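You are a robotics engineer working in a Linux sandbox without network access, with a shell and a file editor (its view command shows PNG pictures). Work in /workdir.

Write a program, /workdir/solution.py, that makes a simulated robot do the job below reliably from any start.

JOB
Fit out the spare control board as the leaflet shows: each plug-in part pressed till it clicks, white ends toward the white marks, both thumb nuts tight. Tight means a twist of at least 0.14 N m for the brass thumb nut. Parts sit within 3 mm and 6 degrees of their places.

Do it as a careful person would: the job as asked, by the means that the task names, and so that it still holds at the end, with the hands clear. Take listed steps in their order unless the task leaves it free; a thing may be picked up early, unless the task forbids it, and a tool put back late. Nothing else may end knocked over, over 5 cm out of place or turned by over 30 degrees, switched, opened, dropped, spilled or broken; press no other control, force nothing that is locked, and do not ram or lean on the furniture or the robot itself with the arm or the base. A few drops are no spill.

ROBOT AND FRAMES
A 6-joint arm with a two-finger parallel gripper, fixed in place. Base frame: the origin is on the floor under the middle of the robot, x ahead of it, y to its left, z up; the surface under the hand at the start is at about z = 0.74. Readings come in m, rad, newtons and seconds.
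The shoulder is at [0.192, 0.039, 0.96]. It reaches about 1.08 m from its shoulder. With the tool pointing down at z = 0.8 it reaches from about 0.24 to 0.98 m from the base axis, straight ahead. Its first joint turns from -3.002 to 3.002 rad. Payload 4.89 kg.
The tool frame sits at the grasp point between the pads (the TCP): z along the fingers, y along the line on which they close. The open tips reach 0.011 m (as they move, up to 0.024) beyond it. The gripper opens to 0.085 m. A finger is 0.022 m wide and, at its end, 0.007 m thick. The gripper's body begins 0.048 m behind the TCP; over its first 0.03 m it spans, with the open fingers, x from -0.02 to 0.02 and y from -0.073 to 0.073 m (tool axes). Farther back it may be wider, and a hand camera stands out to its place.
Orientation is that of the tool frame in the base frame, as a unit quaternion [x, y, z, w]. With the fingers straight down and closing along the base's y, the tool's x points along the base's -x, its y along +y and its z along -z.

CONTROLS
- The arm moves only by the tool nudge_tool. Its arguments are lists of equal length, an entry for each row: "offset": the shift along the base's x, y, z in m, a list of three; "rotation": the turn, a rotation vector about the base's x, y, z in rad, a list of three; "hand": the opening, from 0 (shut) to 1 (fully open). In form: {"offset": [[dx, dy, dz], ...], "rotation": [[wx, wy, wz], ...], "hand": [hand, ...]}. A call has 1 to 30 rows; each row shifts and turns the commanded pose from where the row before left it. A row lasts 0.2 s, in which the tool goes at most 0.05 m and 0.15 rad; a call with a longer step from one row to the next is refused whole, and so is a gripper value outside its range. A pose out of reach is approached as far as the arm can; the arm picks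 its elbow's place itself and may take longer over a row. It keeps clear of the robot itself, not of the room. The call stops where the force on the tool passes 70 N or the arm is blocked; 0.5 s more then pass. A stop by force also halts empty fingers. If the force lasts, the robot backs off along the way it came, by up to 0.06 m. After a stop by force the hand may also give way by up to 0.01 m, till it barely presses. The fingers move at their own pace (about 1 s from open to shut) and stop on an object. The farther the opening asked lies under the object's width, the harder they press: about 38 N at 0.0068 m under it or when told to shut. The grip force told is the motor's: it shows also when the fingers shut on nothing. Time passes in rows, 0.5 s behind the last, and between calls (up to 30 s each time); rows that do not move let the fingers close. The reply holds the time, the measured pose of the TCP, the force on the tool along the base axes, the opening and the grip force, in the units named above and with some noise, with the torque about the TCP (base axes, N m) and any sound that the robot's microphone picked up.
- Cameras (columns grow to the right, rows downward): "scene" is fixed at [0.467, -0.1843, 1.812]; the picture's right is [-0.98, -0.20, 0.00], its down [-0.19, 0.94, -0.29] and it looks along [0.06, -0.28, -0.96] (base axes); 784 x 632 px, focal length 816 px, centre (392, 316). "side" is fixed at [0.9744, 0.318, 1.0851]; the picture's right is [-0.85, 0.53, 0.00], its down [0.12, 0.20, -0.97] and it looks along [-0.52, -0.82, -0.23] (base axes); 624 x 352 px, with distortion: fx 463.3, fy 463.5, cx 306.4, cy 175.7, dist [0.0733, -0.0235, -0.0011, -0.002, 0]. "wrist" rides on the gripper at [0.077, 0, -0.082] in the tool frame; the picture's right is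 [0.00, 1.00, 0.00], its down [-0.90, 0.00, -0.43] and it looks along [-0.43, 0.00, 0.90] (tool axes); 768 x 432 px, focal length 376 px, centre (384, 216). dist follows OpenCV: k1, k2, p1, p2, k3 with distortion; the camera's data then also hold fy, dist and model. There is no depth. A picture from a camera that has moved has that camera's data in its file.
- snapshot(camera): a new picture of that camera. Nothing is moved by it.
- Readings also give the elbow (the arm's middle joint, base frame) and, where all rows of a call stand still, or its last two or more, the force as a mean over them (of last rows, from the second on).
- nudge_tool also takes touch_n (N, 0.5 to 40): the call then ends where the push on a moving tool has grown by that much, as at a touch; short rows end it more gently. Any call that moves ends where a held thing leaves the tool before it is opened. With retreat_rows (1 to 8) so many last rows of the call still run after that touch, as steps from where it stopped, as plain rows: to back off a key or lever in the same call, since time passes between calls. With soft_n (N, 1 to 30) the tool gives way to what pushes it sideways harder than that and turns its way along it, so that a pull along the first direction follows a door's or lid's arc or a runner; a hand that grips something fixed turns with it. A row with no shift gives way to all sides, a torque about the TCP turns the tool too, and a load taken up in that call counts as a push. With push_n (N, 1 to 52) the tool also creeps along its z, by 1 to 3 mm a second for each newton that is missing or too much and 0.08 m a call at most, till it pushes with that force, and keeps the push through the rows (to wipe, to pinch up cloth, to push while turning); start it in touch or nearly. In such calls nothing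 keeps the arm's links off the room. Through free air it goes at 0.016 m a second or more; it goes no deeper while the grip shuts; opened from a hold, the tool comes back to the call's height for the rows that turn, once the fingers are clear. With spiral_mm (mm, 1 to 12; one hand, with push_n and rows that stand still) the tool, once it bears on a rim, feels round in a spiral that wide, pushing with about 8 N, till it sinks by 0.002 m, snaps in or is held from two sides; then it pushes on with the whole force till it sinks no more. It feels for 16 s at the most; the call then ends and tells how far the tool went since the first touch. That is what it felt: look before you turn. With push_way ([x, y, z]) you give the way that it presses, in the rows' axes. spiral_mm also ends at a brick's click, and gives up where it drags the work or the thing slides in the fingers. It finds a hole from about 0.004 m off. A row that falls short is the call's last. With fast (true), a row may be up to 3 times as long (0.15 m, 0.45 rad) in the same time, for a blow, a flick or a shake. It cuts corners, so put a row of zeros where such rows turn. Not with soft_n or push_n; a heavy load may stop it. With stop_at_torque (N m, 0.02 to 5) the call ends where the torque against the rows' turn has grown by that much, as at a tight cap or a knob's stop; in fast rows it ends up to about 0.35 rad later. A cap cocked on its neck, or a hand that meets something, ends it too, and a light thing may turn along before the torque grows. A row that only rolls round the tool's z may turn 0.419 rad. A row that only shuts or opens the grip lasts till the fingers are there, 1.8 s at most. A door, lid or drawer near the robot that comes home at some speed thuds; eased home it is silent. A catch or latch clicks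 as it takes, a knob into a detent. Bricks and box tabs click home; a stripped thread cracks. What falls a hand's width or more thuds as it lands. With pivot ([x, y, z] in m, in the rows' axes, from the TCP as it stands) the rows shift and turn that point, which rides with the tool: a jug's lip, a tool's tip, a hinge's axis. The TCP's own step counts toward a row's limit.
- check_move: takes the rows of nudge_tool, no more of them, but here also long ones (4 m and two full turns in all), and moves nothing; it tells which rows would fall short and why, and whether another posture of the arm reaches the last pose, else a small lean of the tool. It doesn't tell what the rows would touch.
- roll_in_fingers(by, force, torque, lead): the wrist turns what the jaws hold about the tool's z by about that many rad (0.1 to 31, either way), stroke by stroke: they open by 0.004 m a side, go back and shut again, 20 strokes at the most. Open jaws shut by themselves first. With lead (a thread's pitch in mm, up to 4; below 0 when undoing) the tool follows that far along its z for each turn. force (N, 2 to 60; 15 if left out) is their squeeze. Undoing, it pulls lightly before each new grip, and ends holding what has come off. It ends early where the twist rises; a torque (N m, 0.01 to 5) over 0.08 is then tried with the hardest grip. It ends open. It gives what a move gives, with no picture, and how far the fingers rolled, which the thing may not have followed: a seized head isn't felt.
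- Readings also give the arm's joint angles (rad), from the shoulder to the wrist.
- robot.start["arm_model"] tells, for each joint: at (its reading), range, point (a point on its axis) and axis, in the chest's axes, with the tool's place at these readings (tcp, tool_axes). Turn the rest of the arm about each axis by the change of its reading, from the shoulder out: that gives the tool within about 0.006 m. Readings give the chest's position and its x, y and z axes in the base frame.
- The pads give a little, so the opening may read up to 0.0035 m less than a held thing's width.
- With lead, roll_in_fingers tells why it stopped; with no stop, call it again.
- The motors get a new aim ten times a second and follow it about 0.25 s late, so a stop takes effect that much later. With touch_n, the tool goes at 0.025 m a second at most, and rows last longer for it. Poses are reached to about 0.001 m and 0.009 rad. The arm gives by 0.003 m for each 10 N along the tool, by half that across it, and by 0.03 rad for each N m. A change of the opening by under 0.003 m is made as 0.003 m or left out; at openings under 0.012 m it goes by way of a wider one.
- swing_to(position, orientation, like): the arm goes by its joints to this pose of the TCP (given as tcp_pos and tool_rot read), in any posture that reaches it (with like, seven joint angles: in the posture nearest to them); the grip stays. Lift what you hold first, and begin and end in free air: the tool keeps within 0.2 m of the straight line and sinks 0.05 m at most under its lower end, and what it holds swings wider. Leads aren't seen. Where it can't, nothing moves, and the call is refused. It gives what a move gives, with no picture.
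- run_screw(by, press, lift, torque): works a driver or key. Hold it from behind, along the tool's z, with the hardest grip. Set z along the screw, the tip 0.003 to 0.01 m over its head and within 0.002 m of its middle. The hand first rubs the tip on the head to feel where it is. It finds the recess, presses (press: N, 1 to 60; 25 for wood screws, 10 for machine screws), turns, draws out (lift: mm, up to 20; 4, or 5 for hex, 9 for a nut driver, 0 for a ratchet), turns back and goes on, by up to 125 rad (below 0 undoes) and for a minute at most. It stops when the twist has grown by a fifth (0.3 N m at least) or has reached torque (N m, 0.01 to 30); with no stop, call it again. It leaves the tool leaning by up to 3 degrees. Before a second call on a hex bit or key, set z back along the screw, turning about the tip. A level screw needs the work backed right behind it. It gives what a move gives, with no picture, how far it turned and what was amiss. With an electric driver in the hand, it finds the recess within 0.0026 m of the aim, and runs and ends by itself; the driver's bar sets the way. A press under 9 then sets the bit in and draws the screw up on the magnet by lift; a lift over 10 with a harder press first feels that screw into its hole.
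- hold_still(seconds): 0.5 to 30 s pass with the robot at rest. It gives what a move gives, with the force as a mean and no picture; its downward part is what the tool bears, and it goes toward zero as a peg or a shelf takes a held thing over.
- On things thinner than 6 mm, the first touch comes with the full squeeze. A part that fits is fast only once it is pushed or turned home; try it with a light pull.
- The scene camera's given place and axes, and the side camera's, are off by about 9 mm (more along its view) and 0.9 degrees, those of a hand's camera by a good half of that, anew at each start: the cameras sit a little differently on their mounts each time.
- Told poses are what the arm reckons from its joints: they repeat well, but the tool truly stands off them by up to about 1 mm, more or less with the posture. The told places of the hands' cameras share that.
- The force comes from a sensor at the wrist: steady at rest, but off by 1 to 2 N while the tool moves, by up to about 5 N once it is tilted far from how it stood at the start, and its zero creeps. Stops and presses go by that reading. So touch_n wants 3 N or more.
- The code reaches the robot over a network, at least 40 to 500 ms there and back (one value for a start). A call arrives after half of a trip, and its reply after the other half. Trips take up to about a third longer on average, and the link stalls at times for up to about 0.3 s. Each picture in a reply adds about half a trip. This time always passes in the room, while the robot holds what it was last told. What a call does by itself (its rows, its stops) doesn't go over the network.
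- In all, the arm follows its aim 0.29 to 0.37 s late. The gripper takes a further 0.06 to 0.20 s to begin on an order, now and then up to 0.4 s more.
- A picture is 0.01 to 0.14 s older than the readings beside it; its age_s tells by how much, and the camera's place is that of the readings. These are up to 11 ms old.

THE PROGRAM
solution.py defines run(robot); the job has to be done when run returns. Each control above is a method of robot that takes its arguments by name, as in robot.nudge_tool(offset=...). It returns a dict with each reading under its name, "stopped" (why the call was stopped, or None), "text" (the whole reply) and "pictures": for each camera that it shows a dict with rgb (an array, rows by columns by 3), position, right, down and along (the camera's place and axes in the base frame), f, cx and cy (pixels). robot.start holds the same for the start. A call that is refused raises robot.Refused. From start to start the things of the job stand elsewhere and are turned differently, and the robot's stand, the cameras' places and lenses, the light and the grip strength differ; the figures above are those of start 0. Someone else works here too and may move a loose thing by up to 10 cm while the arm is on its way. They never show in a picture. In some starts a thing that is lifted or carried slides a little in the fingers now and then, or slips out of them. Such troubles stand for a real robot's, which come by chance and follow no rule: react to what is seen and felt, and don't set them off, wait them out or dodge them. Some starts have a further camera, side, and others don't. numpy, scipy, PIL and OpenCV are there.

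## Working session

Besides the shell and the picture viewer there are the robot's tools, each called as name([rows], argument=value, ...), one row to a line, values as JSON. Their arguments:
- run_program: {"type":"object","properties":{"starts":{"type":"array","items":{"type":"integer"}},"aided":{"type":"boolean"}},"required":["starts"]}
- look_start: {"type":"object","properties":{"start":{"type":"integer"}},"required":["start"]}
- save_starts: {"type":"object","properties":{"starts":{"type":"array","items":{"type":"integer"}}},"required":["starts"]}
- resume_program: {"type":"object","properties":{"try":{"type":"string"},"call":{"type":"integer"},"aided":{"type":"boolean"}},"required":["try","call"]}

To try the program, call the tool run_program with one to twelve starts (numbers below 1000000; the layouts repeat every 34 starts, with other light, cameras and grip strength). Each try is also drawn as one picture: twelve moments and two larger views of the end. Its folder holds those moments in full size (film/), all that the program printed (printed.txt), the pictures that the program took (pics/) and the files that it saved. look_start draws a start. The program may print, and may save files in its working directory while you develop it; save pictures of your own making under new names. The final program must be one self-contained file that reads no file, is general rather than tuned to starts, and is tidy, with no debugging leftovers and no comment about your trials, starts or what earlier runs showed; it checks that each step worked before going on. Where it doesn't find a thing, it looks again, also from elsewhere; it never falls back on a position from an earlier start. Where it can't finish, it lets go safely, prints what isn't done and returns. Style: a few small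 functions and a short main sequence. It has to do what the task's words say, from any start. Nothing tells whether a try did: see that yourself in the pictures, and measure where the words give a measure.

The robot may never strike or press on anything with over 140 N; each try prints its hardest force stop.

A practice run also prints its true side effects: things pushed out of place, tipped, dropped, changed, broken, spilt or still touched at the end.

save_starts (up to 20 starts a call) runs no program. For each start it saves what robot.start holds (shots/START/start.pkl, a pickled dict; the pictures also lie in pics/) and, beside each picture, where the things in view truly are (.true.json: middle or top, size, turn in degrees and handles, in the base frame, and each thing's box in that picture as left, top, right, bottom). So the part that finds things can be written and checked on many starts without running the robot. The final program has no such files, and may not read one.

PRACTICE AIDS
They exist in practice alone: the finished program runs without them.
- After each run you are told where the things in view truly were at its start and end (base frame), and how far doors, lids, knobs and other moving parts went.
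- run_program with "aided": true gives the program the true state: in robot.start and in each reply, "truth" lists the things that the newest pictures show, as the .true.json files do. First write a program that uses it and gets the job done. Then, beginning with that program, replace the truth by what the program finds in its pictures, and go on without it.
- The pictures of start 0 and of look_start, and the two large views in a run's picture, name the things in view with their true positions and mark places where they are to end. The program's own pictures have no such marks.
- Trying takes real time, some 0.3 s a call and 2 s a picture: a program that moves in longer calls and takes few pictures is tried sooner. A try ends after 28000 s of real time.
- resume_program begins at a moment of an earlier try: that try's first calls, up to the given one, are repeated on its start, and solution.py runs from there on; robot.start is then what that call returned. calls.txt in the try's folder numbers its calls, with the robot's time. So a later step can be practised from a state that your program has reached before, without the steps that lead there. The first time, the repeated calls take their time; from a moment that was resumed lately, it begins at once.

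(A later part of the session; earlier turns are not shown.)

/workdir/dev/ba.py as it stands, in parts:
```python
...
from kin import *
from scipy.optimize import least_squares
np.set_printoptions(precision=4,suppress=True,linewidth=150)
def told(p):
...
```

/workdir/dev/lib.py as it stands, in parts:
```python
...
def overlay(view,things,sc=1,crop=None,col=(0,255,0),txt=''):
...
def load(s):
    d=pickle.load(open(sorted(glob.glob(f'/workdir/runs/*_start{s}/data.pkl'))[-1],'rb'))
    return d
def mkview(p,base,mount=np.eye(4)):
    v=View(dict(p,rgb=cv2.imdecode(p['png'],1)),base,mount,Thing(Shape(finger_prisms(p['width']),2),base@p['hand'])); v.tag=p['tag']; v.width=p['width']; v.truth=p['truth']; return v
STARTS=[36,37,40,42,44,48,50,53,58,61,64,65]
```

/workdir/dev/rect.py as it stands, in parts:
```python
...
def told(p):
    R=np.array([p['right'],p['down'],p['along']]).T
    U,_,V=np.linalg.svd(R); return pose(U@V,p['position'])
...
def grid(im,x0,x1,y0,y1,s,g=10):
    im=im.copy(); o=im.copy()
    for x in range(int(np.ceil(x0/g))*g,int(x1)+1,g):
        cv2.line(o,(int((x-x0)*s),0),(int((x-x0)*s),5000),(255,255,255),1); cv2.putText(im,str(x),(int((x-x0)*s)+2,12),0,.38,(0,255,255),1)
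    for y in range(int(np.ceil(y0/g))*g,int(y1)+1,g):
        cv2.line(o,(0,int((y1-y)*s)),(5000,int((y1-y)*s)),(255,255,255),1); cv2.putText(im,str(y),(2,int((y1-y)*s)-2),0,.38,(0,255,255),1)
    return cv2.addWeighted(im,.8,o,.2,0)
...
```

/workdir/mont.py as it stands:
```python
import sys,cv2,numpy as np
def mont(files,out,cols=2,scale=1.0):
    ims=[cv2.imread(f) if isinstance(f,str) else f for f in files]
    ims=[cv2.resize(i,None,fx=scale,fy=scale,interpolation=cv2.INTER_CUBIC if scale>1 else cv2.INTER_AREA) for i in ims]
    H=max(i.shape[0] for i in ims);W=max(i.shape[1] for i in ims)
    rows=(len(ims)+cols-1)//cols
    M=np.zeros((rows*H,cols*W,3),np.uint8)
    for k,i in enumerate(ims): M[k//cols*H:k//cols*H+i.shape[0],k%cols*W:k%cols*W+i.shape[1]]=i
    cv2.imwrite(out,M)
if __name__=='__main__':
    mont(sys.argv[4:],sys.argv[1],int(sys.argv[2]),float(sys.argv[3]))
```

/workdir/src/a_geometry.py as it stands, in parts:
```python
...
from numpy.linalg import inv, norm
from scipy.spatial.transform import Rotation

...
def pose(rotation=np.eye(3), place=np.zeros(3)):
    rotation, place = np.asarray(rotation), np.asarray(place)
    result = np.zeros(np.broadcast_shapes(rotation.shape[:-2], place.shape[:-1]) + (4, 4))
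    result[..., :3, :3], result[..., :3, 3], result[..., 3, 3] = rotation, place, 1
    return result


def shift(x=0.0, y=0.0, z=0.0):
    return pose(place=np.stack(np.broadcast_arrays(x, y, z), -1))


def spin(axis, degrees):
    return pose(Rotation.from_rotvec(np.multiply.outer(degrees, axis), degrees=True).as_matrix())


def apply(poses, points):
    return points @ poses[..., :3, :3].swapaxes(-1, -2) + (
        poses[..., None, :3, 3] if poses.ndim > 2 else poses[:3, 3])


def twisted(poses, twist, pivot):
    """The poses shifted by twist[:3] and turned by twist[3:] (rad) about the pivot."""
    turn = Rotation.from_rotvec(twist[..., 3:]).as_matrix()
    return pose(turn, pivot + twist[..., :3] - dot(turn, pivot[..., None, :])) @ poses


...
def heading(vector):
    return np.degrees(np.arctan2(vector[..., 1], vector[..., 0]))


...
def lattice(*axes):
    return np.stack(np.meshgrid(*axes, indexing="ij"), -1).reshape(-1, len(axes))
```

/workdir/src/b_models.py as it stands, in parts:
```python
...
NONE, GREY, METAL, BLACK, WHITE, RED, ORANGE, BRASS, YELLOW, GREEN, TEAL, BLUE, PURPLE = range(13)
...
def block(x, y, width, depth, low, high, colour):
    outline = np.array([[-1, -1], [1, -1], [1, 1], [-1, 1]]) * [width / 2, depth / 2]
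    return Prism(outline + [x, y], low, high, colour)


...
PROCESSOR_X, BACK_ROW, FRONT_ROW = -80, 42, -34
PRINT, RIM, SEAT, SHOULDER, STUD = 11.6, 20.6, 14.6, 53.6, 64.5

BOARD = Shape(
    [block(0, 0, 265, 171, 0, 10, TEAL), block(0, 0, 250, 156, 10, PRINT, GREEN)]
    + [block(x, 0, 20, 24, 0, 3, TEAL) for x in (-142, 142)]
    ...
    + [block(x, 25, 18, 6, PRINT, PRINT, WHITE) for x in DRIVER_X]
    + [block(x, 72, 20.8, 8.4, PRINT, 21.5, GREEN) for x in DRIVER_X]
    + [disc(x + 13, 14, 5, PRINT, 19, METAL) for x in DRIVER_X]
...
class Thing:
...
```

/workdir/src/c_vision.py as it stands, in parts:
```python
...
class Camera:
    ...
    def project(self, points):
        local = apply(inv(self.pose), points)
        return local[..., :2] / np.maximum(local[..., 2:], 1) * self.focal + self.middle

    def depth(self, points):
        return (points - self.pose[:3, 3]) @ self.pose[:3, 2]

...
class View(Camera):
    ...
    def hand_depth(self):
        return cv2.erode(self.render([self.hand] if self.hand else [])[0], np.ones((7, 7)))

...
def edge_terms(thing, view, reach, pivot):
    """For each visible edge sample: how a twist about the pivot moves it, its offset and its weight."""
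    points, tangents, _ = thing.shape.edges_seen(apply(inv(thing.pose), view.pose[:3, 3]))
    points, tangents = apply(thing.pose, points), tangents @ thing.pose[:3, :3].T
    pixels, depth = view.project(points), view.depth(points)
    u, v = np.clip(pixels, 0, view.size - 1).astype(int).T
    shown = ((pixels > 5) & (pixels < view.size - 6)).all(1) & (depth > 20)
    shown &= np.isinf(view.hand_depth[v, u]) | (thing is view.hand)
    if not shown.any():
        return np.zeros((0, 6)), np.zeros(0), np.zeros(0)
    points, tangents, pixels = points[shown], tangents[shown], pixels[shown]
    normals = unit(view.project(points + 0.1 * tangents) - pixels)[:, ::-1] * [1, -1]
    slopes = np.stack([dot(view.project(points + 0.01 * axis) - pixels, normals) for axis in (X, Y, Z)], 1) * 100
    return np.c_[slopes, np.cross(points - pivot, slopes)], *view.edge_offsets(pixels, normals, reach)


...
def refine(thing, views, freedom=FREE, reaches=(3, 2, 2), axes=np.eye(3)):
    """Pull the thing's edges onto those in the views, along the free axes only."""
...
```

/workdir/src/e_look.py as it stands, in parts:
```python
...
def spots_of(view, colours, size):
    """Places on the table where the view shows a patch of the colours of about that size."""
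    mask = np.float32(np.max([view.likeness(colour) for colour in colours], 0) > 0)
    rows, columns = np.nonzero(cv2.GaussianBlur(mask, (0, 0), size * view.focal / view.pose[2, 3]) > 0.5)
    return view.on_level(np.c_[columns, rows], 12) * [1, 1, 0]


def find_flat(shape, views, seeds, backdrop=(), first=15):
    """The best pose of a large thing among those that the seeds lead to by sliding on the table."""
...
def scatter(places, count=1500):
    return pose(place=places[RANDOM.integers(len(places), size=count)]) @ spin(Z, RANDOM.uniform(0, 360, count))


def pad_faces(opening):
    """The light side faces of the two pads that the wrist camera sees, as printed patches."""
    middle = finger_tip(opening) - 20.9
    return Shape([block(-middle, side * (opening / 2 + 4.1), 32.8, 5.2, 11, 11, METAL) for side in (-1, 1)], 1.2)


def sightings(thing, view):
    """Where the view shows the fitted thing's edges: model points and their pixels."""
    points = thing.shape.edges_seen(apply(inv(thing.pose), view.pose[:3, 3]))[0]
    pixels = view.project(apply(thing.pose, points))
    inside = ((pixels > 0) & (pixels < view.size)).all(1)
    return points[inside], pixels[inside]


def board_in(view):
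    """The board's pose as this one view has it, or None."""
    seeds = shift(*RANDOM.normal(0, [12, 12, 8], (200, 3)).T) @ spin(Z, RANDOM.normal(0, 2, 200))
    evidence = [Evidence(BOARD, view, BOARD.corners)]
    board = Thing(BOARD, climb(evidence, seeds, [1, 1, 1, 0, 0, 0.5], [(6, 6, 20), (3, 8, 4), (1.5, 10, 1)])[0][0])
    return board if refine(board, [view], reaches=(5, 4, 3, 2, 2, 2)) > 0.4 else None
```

View /workdir/tmp/a.png

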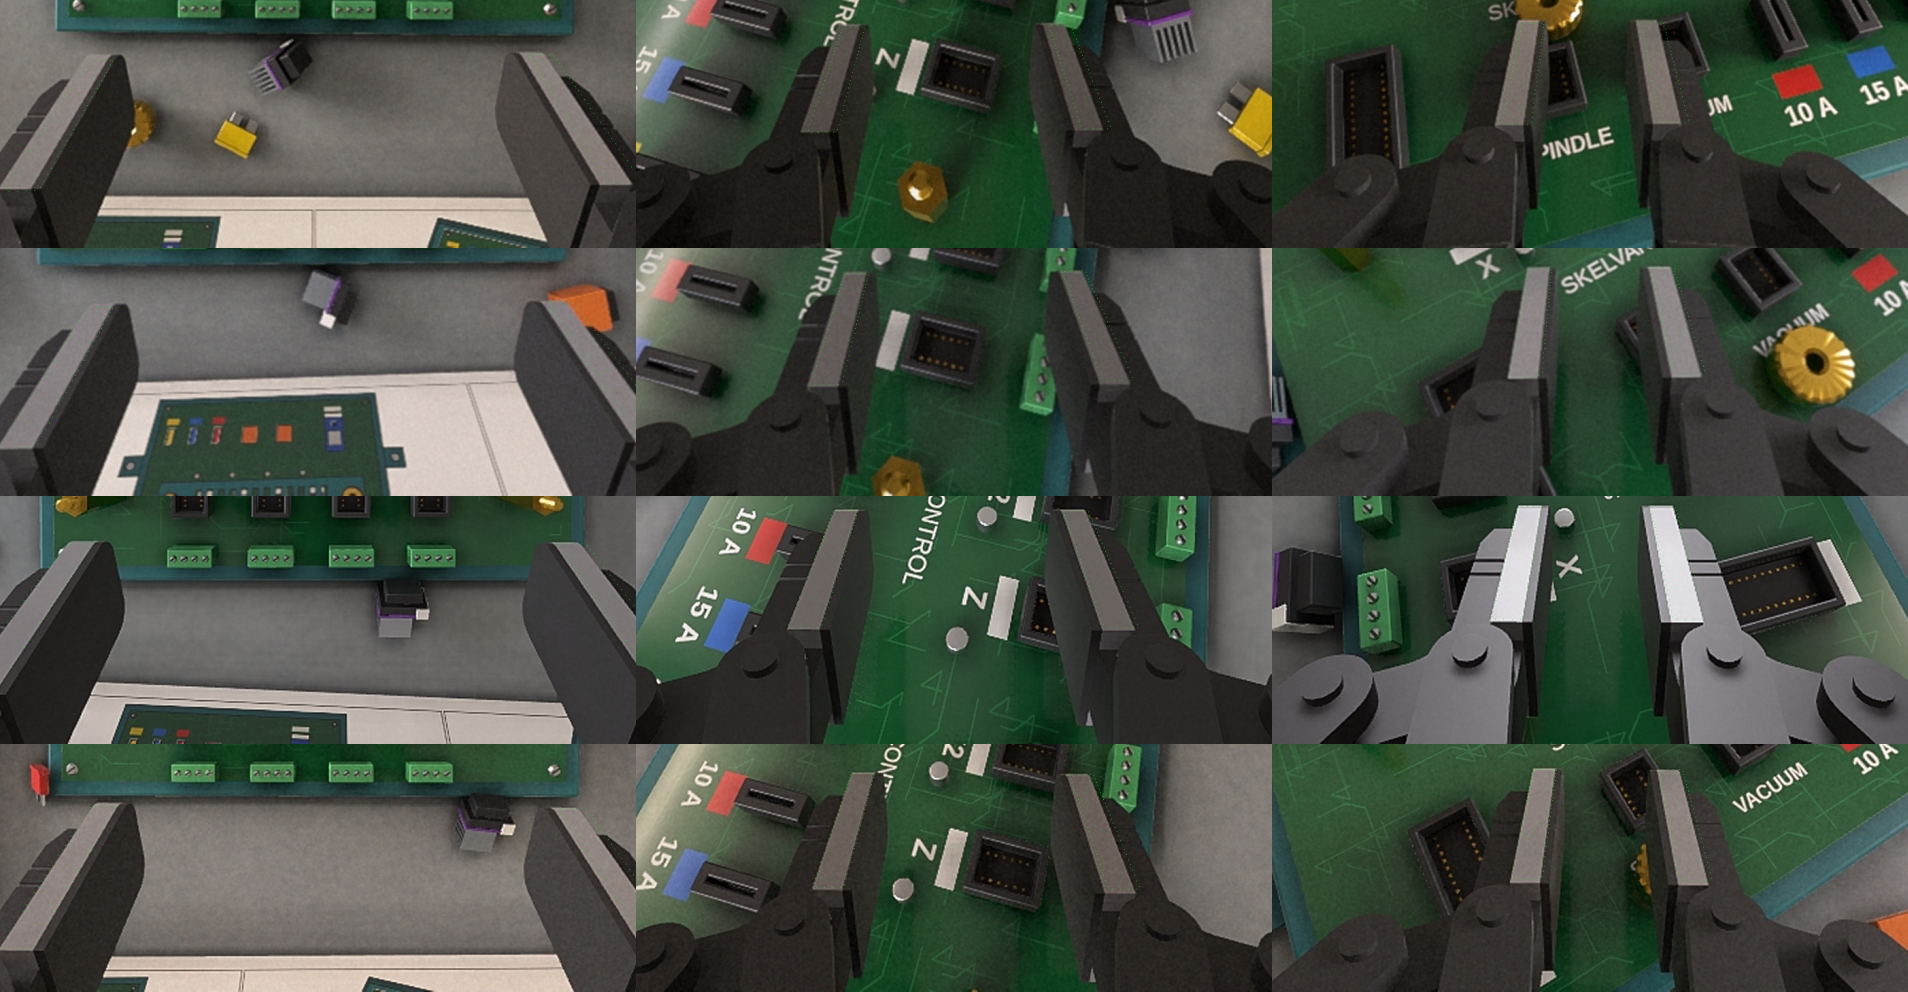

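```bash
cd /workdir/src; python - <<'E'
s=open('b_models.py').read()
s=s.replace("11.6, 20.6, 14.6, 53.6, 64.5","12, 21, 15, 54, 65").replace("block(0, 0, 265, 171, 0, 10, TEAL), block(0, 0, 250, 156, 10, PRINT, GREEN)","block(0, 0, 265, 171, 0, 10.4, TEAL), block(0, 0, 250, 156, 10.4, PRINT, GREEN)").replace("PRINT, 21.5, GREEN","PRINT, 22, GREEN")
open('b_models.py','w').write(s)
s=open('a_geometry.py').read()
s=s.replace("from scipy.spatial","from scipy.optimize import least_squares\nfrom scipy.spatial")
open('a_geometry.py','w').write(s)
s=open('c_vision.py').read()
s=s.replace("    shown &= np.isinf(view.hand_depth[v, u]) | (thing is view.hand)\n","    shown &= (view.hand_depth[v, u] > depth) | (thing is view.hand)\n")
open('c_vision.py','w').write(s)
E
cat >> e_look.py <<'E'


def solve_mount(views):
    """The correction of the camera's mount and the board's pose that agree best with all views."""
    seen = [(view, *sightings(board, view)) for view in views if (board := board_in(view))]
    if len(seen) < 4:
        return None

    def unpack(values):
        return twisted(np.eye(4), values.reshape(2, 6) * np.repeat([1, 0.005], 3), np.zeros(3))

    def misfit(values):
        mount, board = unpack(values)
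        errors = [Camera(view.told @ mount, view.focal, view.middle, view.size).project(apply(board, points)) - pixels
                  for view, points, pixels in seen]
        return np.r_[np.concatenate(errors)[::5].ravel(), 0.1 * values[:6], 5 * values[9:11]]

    return unpack(least_squares(misfit, np.zeros(12), loss="soft_l1", f_scale=0.5).x)


def finger_offset(view, hand, opening):
    """How far the pads show from where the hand's pose puts them, in the tool's axes."""
    expected = hand @ spin(Y, 90)
    view.hand = pads = Thing(pad_faces(opening), expected)
    refine(pads, [view], [1, 1, 0, 0, 0, 0], (7, 5, 3), view.pose[:3, :3])
    refine(pads, [view], [1, 1, 1, 0, 0, 0], (3, 2, 2))
    return (pads.pose - expected)[:3, 3] @ hand[:3, :3]
E
cd ../dev; cat > t3.py <<'E'
from lib import *
out={};A=[]
for s in STARTS:
    t0=time.time(); d=load(s); P=[p for p in d['shots'] if p['tag']=='cal']; V=[mkview(p,d['base']) for p in P]
    mount,b=solve_mount(V); base=inv(b)@d['base']; O=[]
    for p in P:
        v=mkview(p,base,mount); O.append(finger_offset(v,v.told@inv(d['lens']),v.width))
    O=np.array(O); A.append(O); out[s]=(base,mount,np.median(O,0))
    print(s,inv(base)[:3,3],'85:',O[:4].mean(0),O[:4].std(0),'40:',O[4:6].mean(0),'20:',O[6:].mean(0))
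A=np.array(A); print(A.mean(0)); print(A.std(0))
pickle.dump(out,open('cal.pkl','wb'))
E
python t3.py
```

```text
36 [606.7  389.42 739.84] 85: [-0.28 -1.48  0.05] [0.01 0.01 0.33] 40: [-0.2  -1.3   0.28] 20: [-0.24 -1.25  0.11]
37 [657.08 339.96 740.1 ] 85: [-0.58 -0.6  -0.02] [0.01 0.01 0.19] 40: [-0.28 -0.51 -0.28] 20: [-0.52 -0.47 -0.14]
40 [757.21 190.32 739.92] 85: [-0.71 -0.38  0.35] [0.01 0.01 0.11] 40: [-0.62 -0.29  0.25] 20: [-0.55 -0.28  0.09]
42 [330.46 669.5  739.96] 85: [-0.98 -0.59  0.13] [0.01 0.01 0.04] 40: [-1.08 -0.47  0.38] 20: [-1.22 -0.45  0.46]
44 [ 706.67 -259.05  740.11] 85: [-0.39  0.72  0.44] [0.01 0.01 0.01] 40: [-0.15  0.76  0.16] 20: [-0.07  0.75 -0.06]
48 [259.45 668.75 739.37] 85: [-0.66 -0.35 -0.3 ] [0.   0.02 0.01] 40: [-0.69 -0.19  0.05] 20: [-0.6  -0.16 -0.2 ]
50 [706.48 389.87 740.06] 85: [ 0.58 -0.57  0.6 ] [0.01 0.01 0.03] 40: [ 0.53 -0.41  0.36] 20: [ 0.5  -0.38  0.21]
53 [606.74 289.65 739.92] 85: [ 0.53  0.55 -0.1 ] [0.01 0.01 0.01] 40: [0.23 0.51 0.11] 20: [ 0.78  0.46 -0.16]
58 [607.56 390.12 739.93] 85: [-0.75  0.63  0.67] [0.01 0.02 0.01] 40: [-0.69  0.55  0.41] 20: [-1.16  0.6   0.93]
61 [655.82 289.31 739.44] 85: [0.81 0.83 0.7 ] [0.01 0.03 0.04] 40: [0.87 0.53 0.21] 20: [0.77 0.56 0.12]
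64 [606.32 289.83 739.99] 85: [ 0.59 -0.04  0.26] [0.01 0.02 0.01] 40: [ 0.53 -0.09  0.28] 20: [ 0.84 -0.08 -0.06]
65 [606.1  290.49 740.18] 85: [-0.44 -0.62 -0.11] [0.01 0.05 0.01] 40: [-0.78 -0.27  0.09] 20: [-0.39 -0.25 -0.65]
[[-0.19 -0.16  0.18]
 [-0.19 -0.15  0.21]
 [-0.18 -0.16  0.23]
 [-0.19 -0.17  0.27]
 [-0.19 -0.11  0.2 ]
 [-0.19 -0.09  0.19]
 [-0.15 -0.08  0.  ]
 [-0.16 -0.08  0.11]]
[[0.61 0.66 0.35]
 [0.6  0.67 0.32]
 [0.61 0.69 0.34]
 [0.61 0.68 0.35]
 [0.58 0.56 0.18]
 [0.61 0.57 0.19]
 [0.7  0.55 0.41]
 [0.7  0.56 0.36]]
```

```bash
cd /workdir/dev; cat >> ../src/e_look.py <<'E'


def find_fixtures(views, board):
    """The leaflet, the module holder, the hood and its holder."""
    seeds = shift(*RANDOM.uniform([-150, 130], [150, 230], (500, 2)).T) @ spin(Z, RANDOM.uniform(-12, 12, 500))
    leaflet = find_flat(LEAFLET, views, seeds @ spin(X, LEAFLET_LEAN), [board])
    anywhere = lattice(np.arange(-450, 500, 10), np.arange(-300, 200, 10), [0])
    anywhere = anywhere[(abs(anywhere[:, :2]) > [170, 130]).any(1)]
    holder = find_flat(MODULE_HOLDER, views, scatter(anywhere, 3000), [board, leaflet[0]])
    teal = np.concatenate([spots_of(view, [TEAL], 8) for view in views])
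    hood = find_flat(HOOD, views, shift(z=21) @ scatter(teal[(abs(teal[:, :2]) > [150, 100]).any(1)], 500), [board], 8)
    seeds = shift(z=-21) @ hood[0].pose @ spin(Z, np.repeat([90, -90], 50)) @ shift(x=RANDOM.normal(-29, 4, 100))
    return leaflet, holder, hood, find_flat(HOOD_HOLDER, views, seeds, [board, hood[0]], 4)
E
cat > t4.py <<'E'
from lib import *
C=pickle.load(open('cal.pkl','rb')); out={}
for s in STARTS:
    t0=time.time(); d=load(s); base,mount,_=C[s]; V=[mkview(p,base,mount) for p in d['shots'] if p['tag']=='survey']
    board=Thing(BOARD,np.eye(4)); F=find_fixtures(V,board); out[s]=[t.pose for t,_ in F]
    print(s,round(time.time()-t0,1),end=' ')
    for (t,sc),n in zip(F,('control board leaflet','module holder','vented hood','fuse and hood holder')):
        q=refine(t,V,FLAT); tr=[x for x in d['truth'] if x['name']==n]; P=inv(base)@t.pose
        if n[0]=='c': P=P@spin(X,-63)@shift(y=96.5)
        print('|',n[:3],round(sc,2),round(q,2),(P[:2,3]-np.multiply(tr[0]['centre'][:2],1000)).round(1) if tr else '', round((heading(P[:3,0])-tr[0]['yaw']+90)%180-90,1) if tr else '',end=' ')
    print()
    if s==37: mont([overlay(v,[t for t,_ in F]) for v in V],'../tmp/a.png',3,0.82)
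pickle.dump(out,open('fix.pkl','wb'))
E
python t4.py
```

```text
36 6.3 | con 0.19 0.49 [ 4.3 -3.2] -0.8 | mod 0.35 0.45 [ 0.2 -0.7] 0.2 | ven 0.51 0.69 [-0.  -1.9] -0.3 | fus 0.35 0.54 [ 0.1 -0.2] -0.8 
37 6.9 | con 0.17 0.44 [0.4 0. ] 0.3 | mod 0.36 0.59 [ 0.6 -0.2] 0.2 | ven 0.59 0.8 [ 0.4 -0. ] 0.3 | fus 0.4 0.64 [0.3 0.5] 0.4 
40 5.5 | con 0.09 0.5 [ 1.6 -2.2] 0.1 | mod 0.41 0.73 [0.2 0.3] -0.0 | ven 0.61 0.91 [0.7 0.2] -0.2 | fus 0.33 0.8 [0.4 0.3] -0.2 
42 4.9 | con 0.25 0.45 [5.  0.4] -1.4 | mod 0.4 0.59 [0.7 0.4] 0.3 | ven 0.66 0.79 [ 0.7 -0.1] 0.0 | fus 0.34 0.57 [ 0.3 -0.3] -0.4 
44 4.8 | con 0.17 0.43 [ 3.5 -1.2] -1.1 | mod 0.48 0.76 [-0.6  1. ] 0.1 | ven 0.35 0.84 [-0.3  0.3] -0.2 | fus 0.32 0.71 [-0.4  0.2] -0.0 
48 5.0 | con 0.21 0.53 [3.4 0.4] -0.8 | mod 0.4 0.53 [ 0.3 -1.1] 0.2 | ven 0.48 0.76 [ 0.6 -1.4] 0.3 | fus 0.34 0.55 [ 0.6 -0.9] -0.0 
50 4.7 | con 0.13 0.46 [ 4.1 -4. ] -1.3 | mod 0.33 0.56 [-0.4  0.5] -0.0 | ven 0.64 0.7 [-1.  -0.8] 0.6 | fus 0.36 0.51 [ 0.1 -0.4] 0.2 
53 5.0 | con 0.13 0.42 [ 1.9 -1.5] -0.5 | mod 0.42 0.74 [-0.5 -0.1] -0.0 | ven 0.7 0.83 [-0.4  0.2] -0.0 | fus 0.36 0.56 [-0.4  0.1] 0.0 
58 5.1 | con 0.19 0.49 [ 4.5 -1.7] -1.0 | mod 0.43 0.67 [0.9 0.8] -0.0 | ven 0.6 0.84 [0.5 0.2] 0.4 | fus 0.37 0.67 [1.3 0.5] 0.5 
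61 6.1 | con 0.12 0.34 [ 0.3 -1.4] -0.2 | mod 0.31 0.4 [-0.8 -0.7] -0.1 | ven 0.51 0.64 [-1.9 -0.8] -0.0 | fus 0.26 0.28 [-0.1  0.3] 0.1 
64 6.0 | con 0.07 0.43 [ 2.3 -0.8] -0.5 | mod 0.35 0.74 [-0.4  0. ] -0.0 | ven 0.75 0.92 [-1.  -0.2] 0.4 | fus 0.42 0.59 [-1.   0.4] 0.4 
65 5.6 | con 0.1 0.43 [1.7 0.7] 0.6 | mod 0.37 0.53 [-1.3  0.1] 0.4 | ven 0.58 0.72 [-1.2 -0. ] -0.1 | fus 0.37 0.53 [-0.9  0.9] -0.2 
```

View /workdir/tmp/a.png

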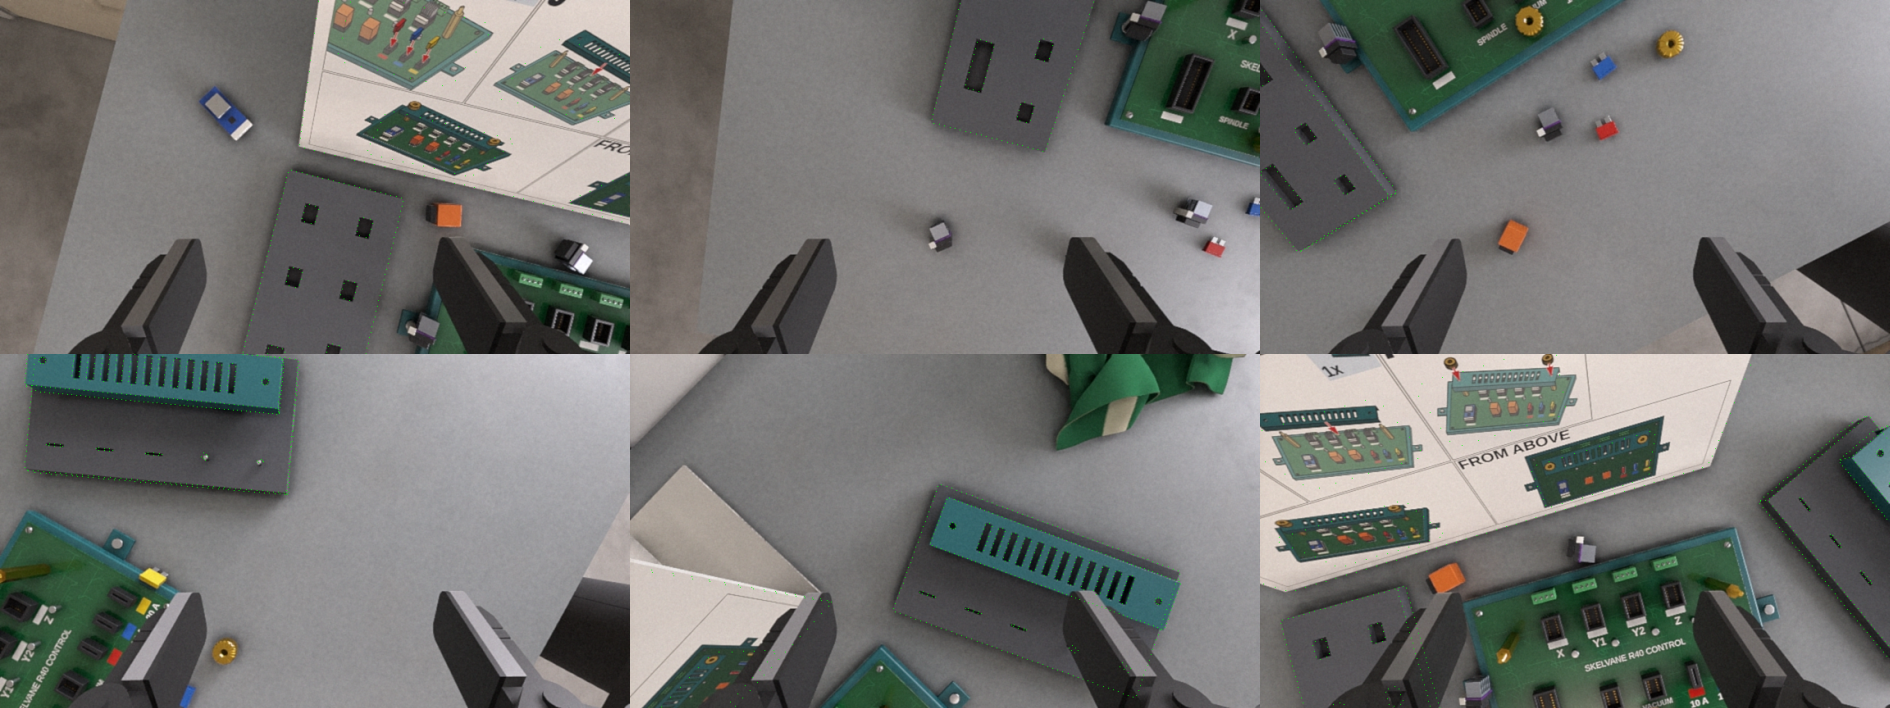

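```bash
cd /workdir/dev; cat > t5.py <<'E'
from lib import *
from rect import grid
C=pickle.load(open('cal.pkl','rb')); T=[]
for lean_ in (62,63.5,65):
  R=[]
  for s in STARTS:
    d=load(s); base,mount,_=C[s]; tr=[x for x in d['truth'] if x['name']=='control board leaflet']
    if not tr: continue
    L=base@shift(*np.multiply(tr[0]['centre'][:2],1000),740)@spin(Z,tr[0]['yaw'])@shift(y=-95)@spin(X,lean_)
    g=np.stack(np.meshgrid(np.arange(-230,230,.75),np.arange(310,-20,-.75)),-1); P=apply(L,np.concatenate([g,0*g[...,:1]],-1))
    for p in d['shots'][:14]:
        v=mkview(p,base,mount); uv=np.float32(v.project(P)); im=cv2.remap(v.rgb[...,::-1].copy(),uv,None,cv2.INTER_LINEAR).astype(np.float16)
        m=cv2.remap(np.uint8(np.isinf(v.hand_depth)),uv,None,cv2.INTER_NEAREST); im[(m==0)|(v.depth(P)<30)]=np.nan
        if np.isfinite(im).mean()>.15: R.append(im)
  T.append(grid(np.nan_to_num(np.nanmean(np.array(R,np.float32),0)).astype(np.uint8),-230,230,-20,310,1/.75,g=50))
mont(T,'../tmp/a.png',3)
E
python t5.py 2>/dev/null
```

```text
(no output)
```

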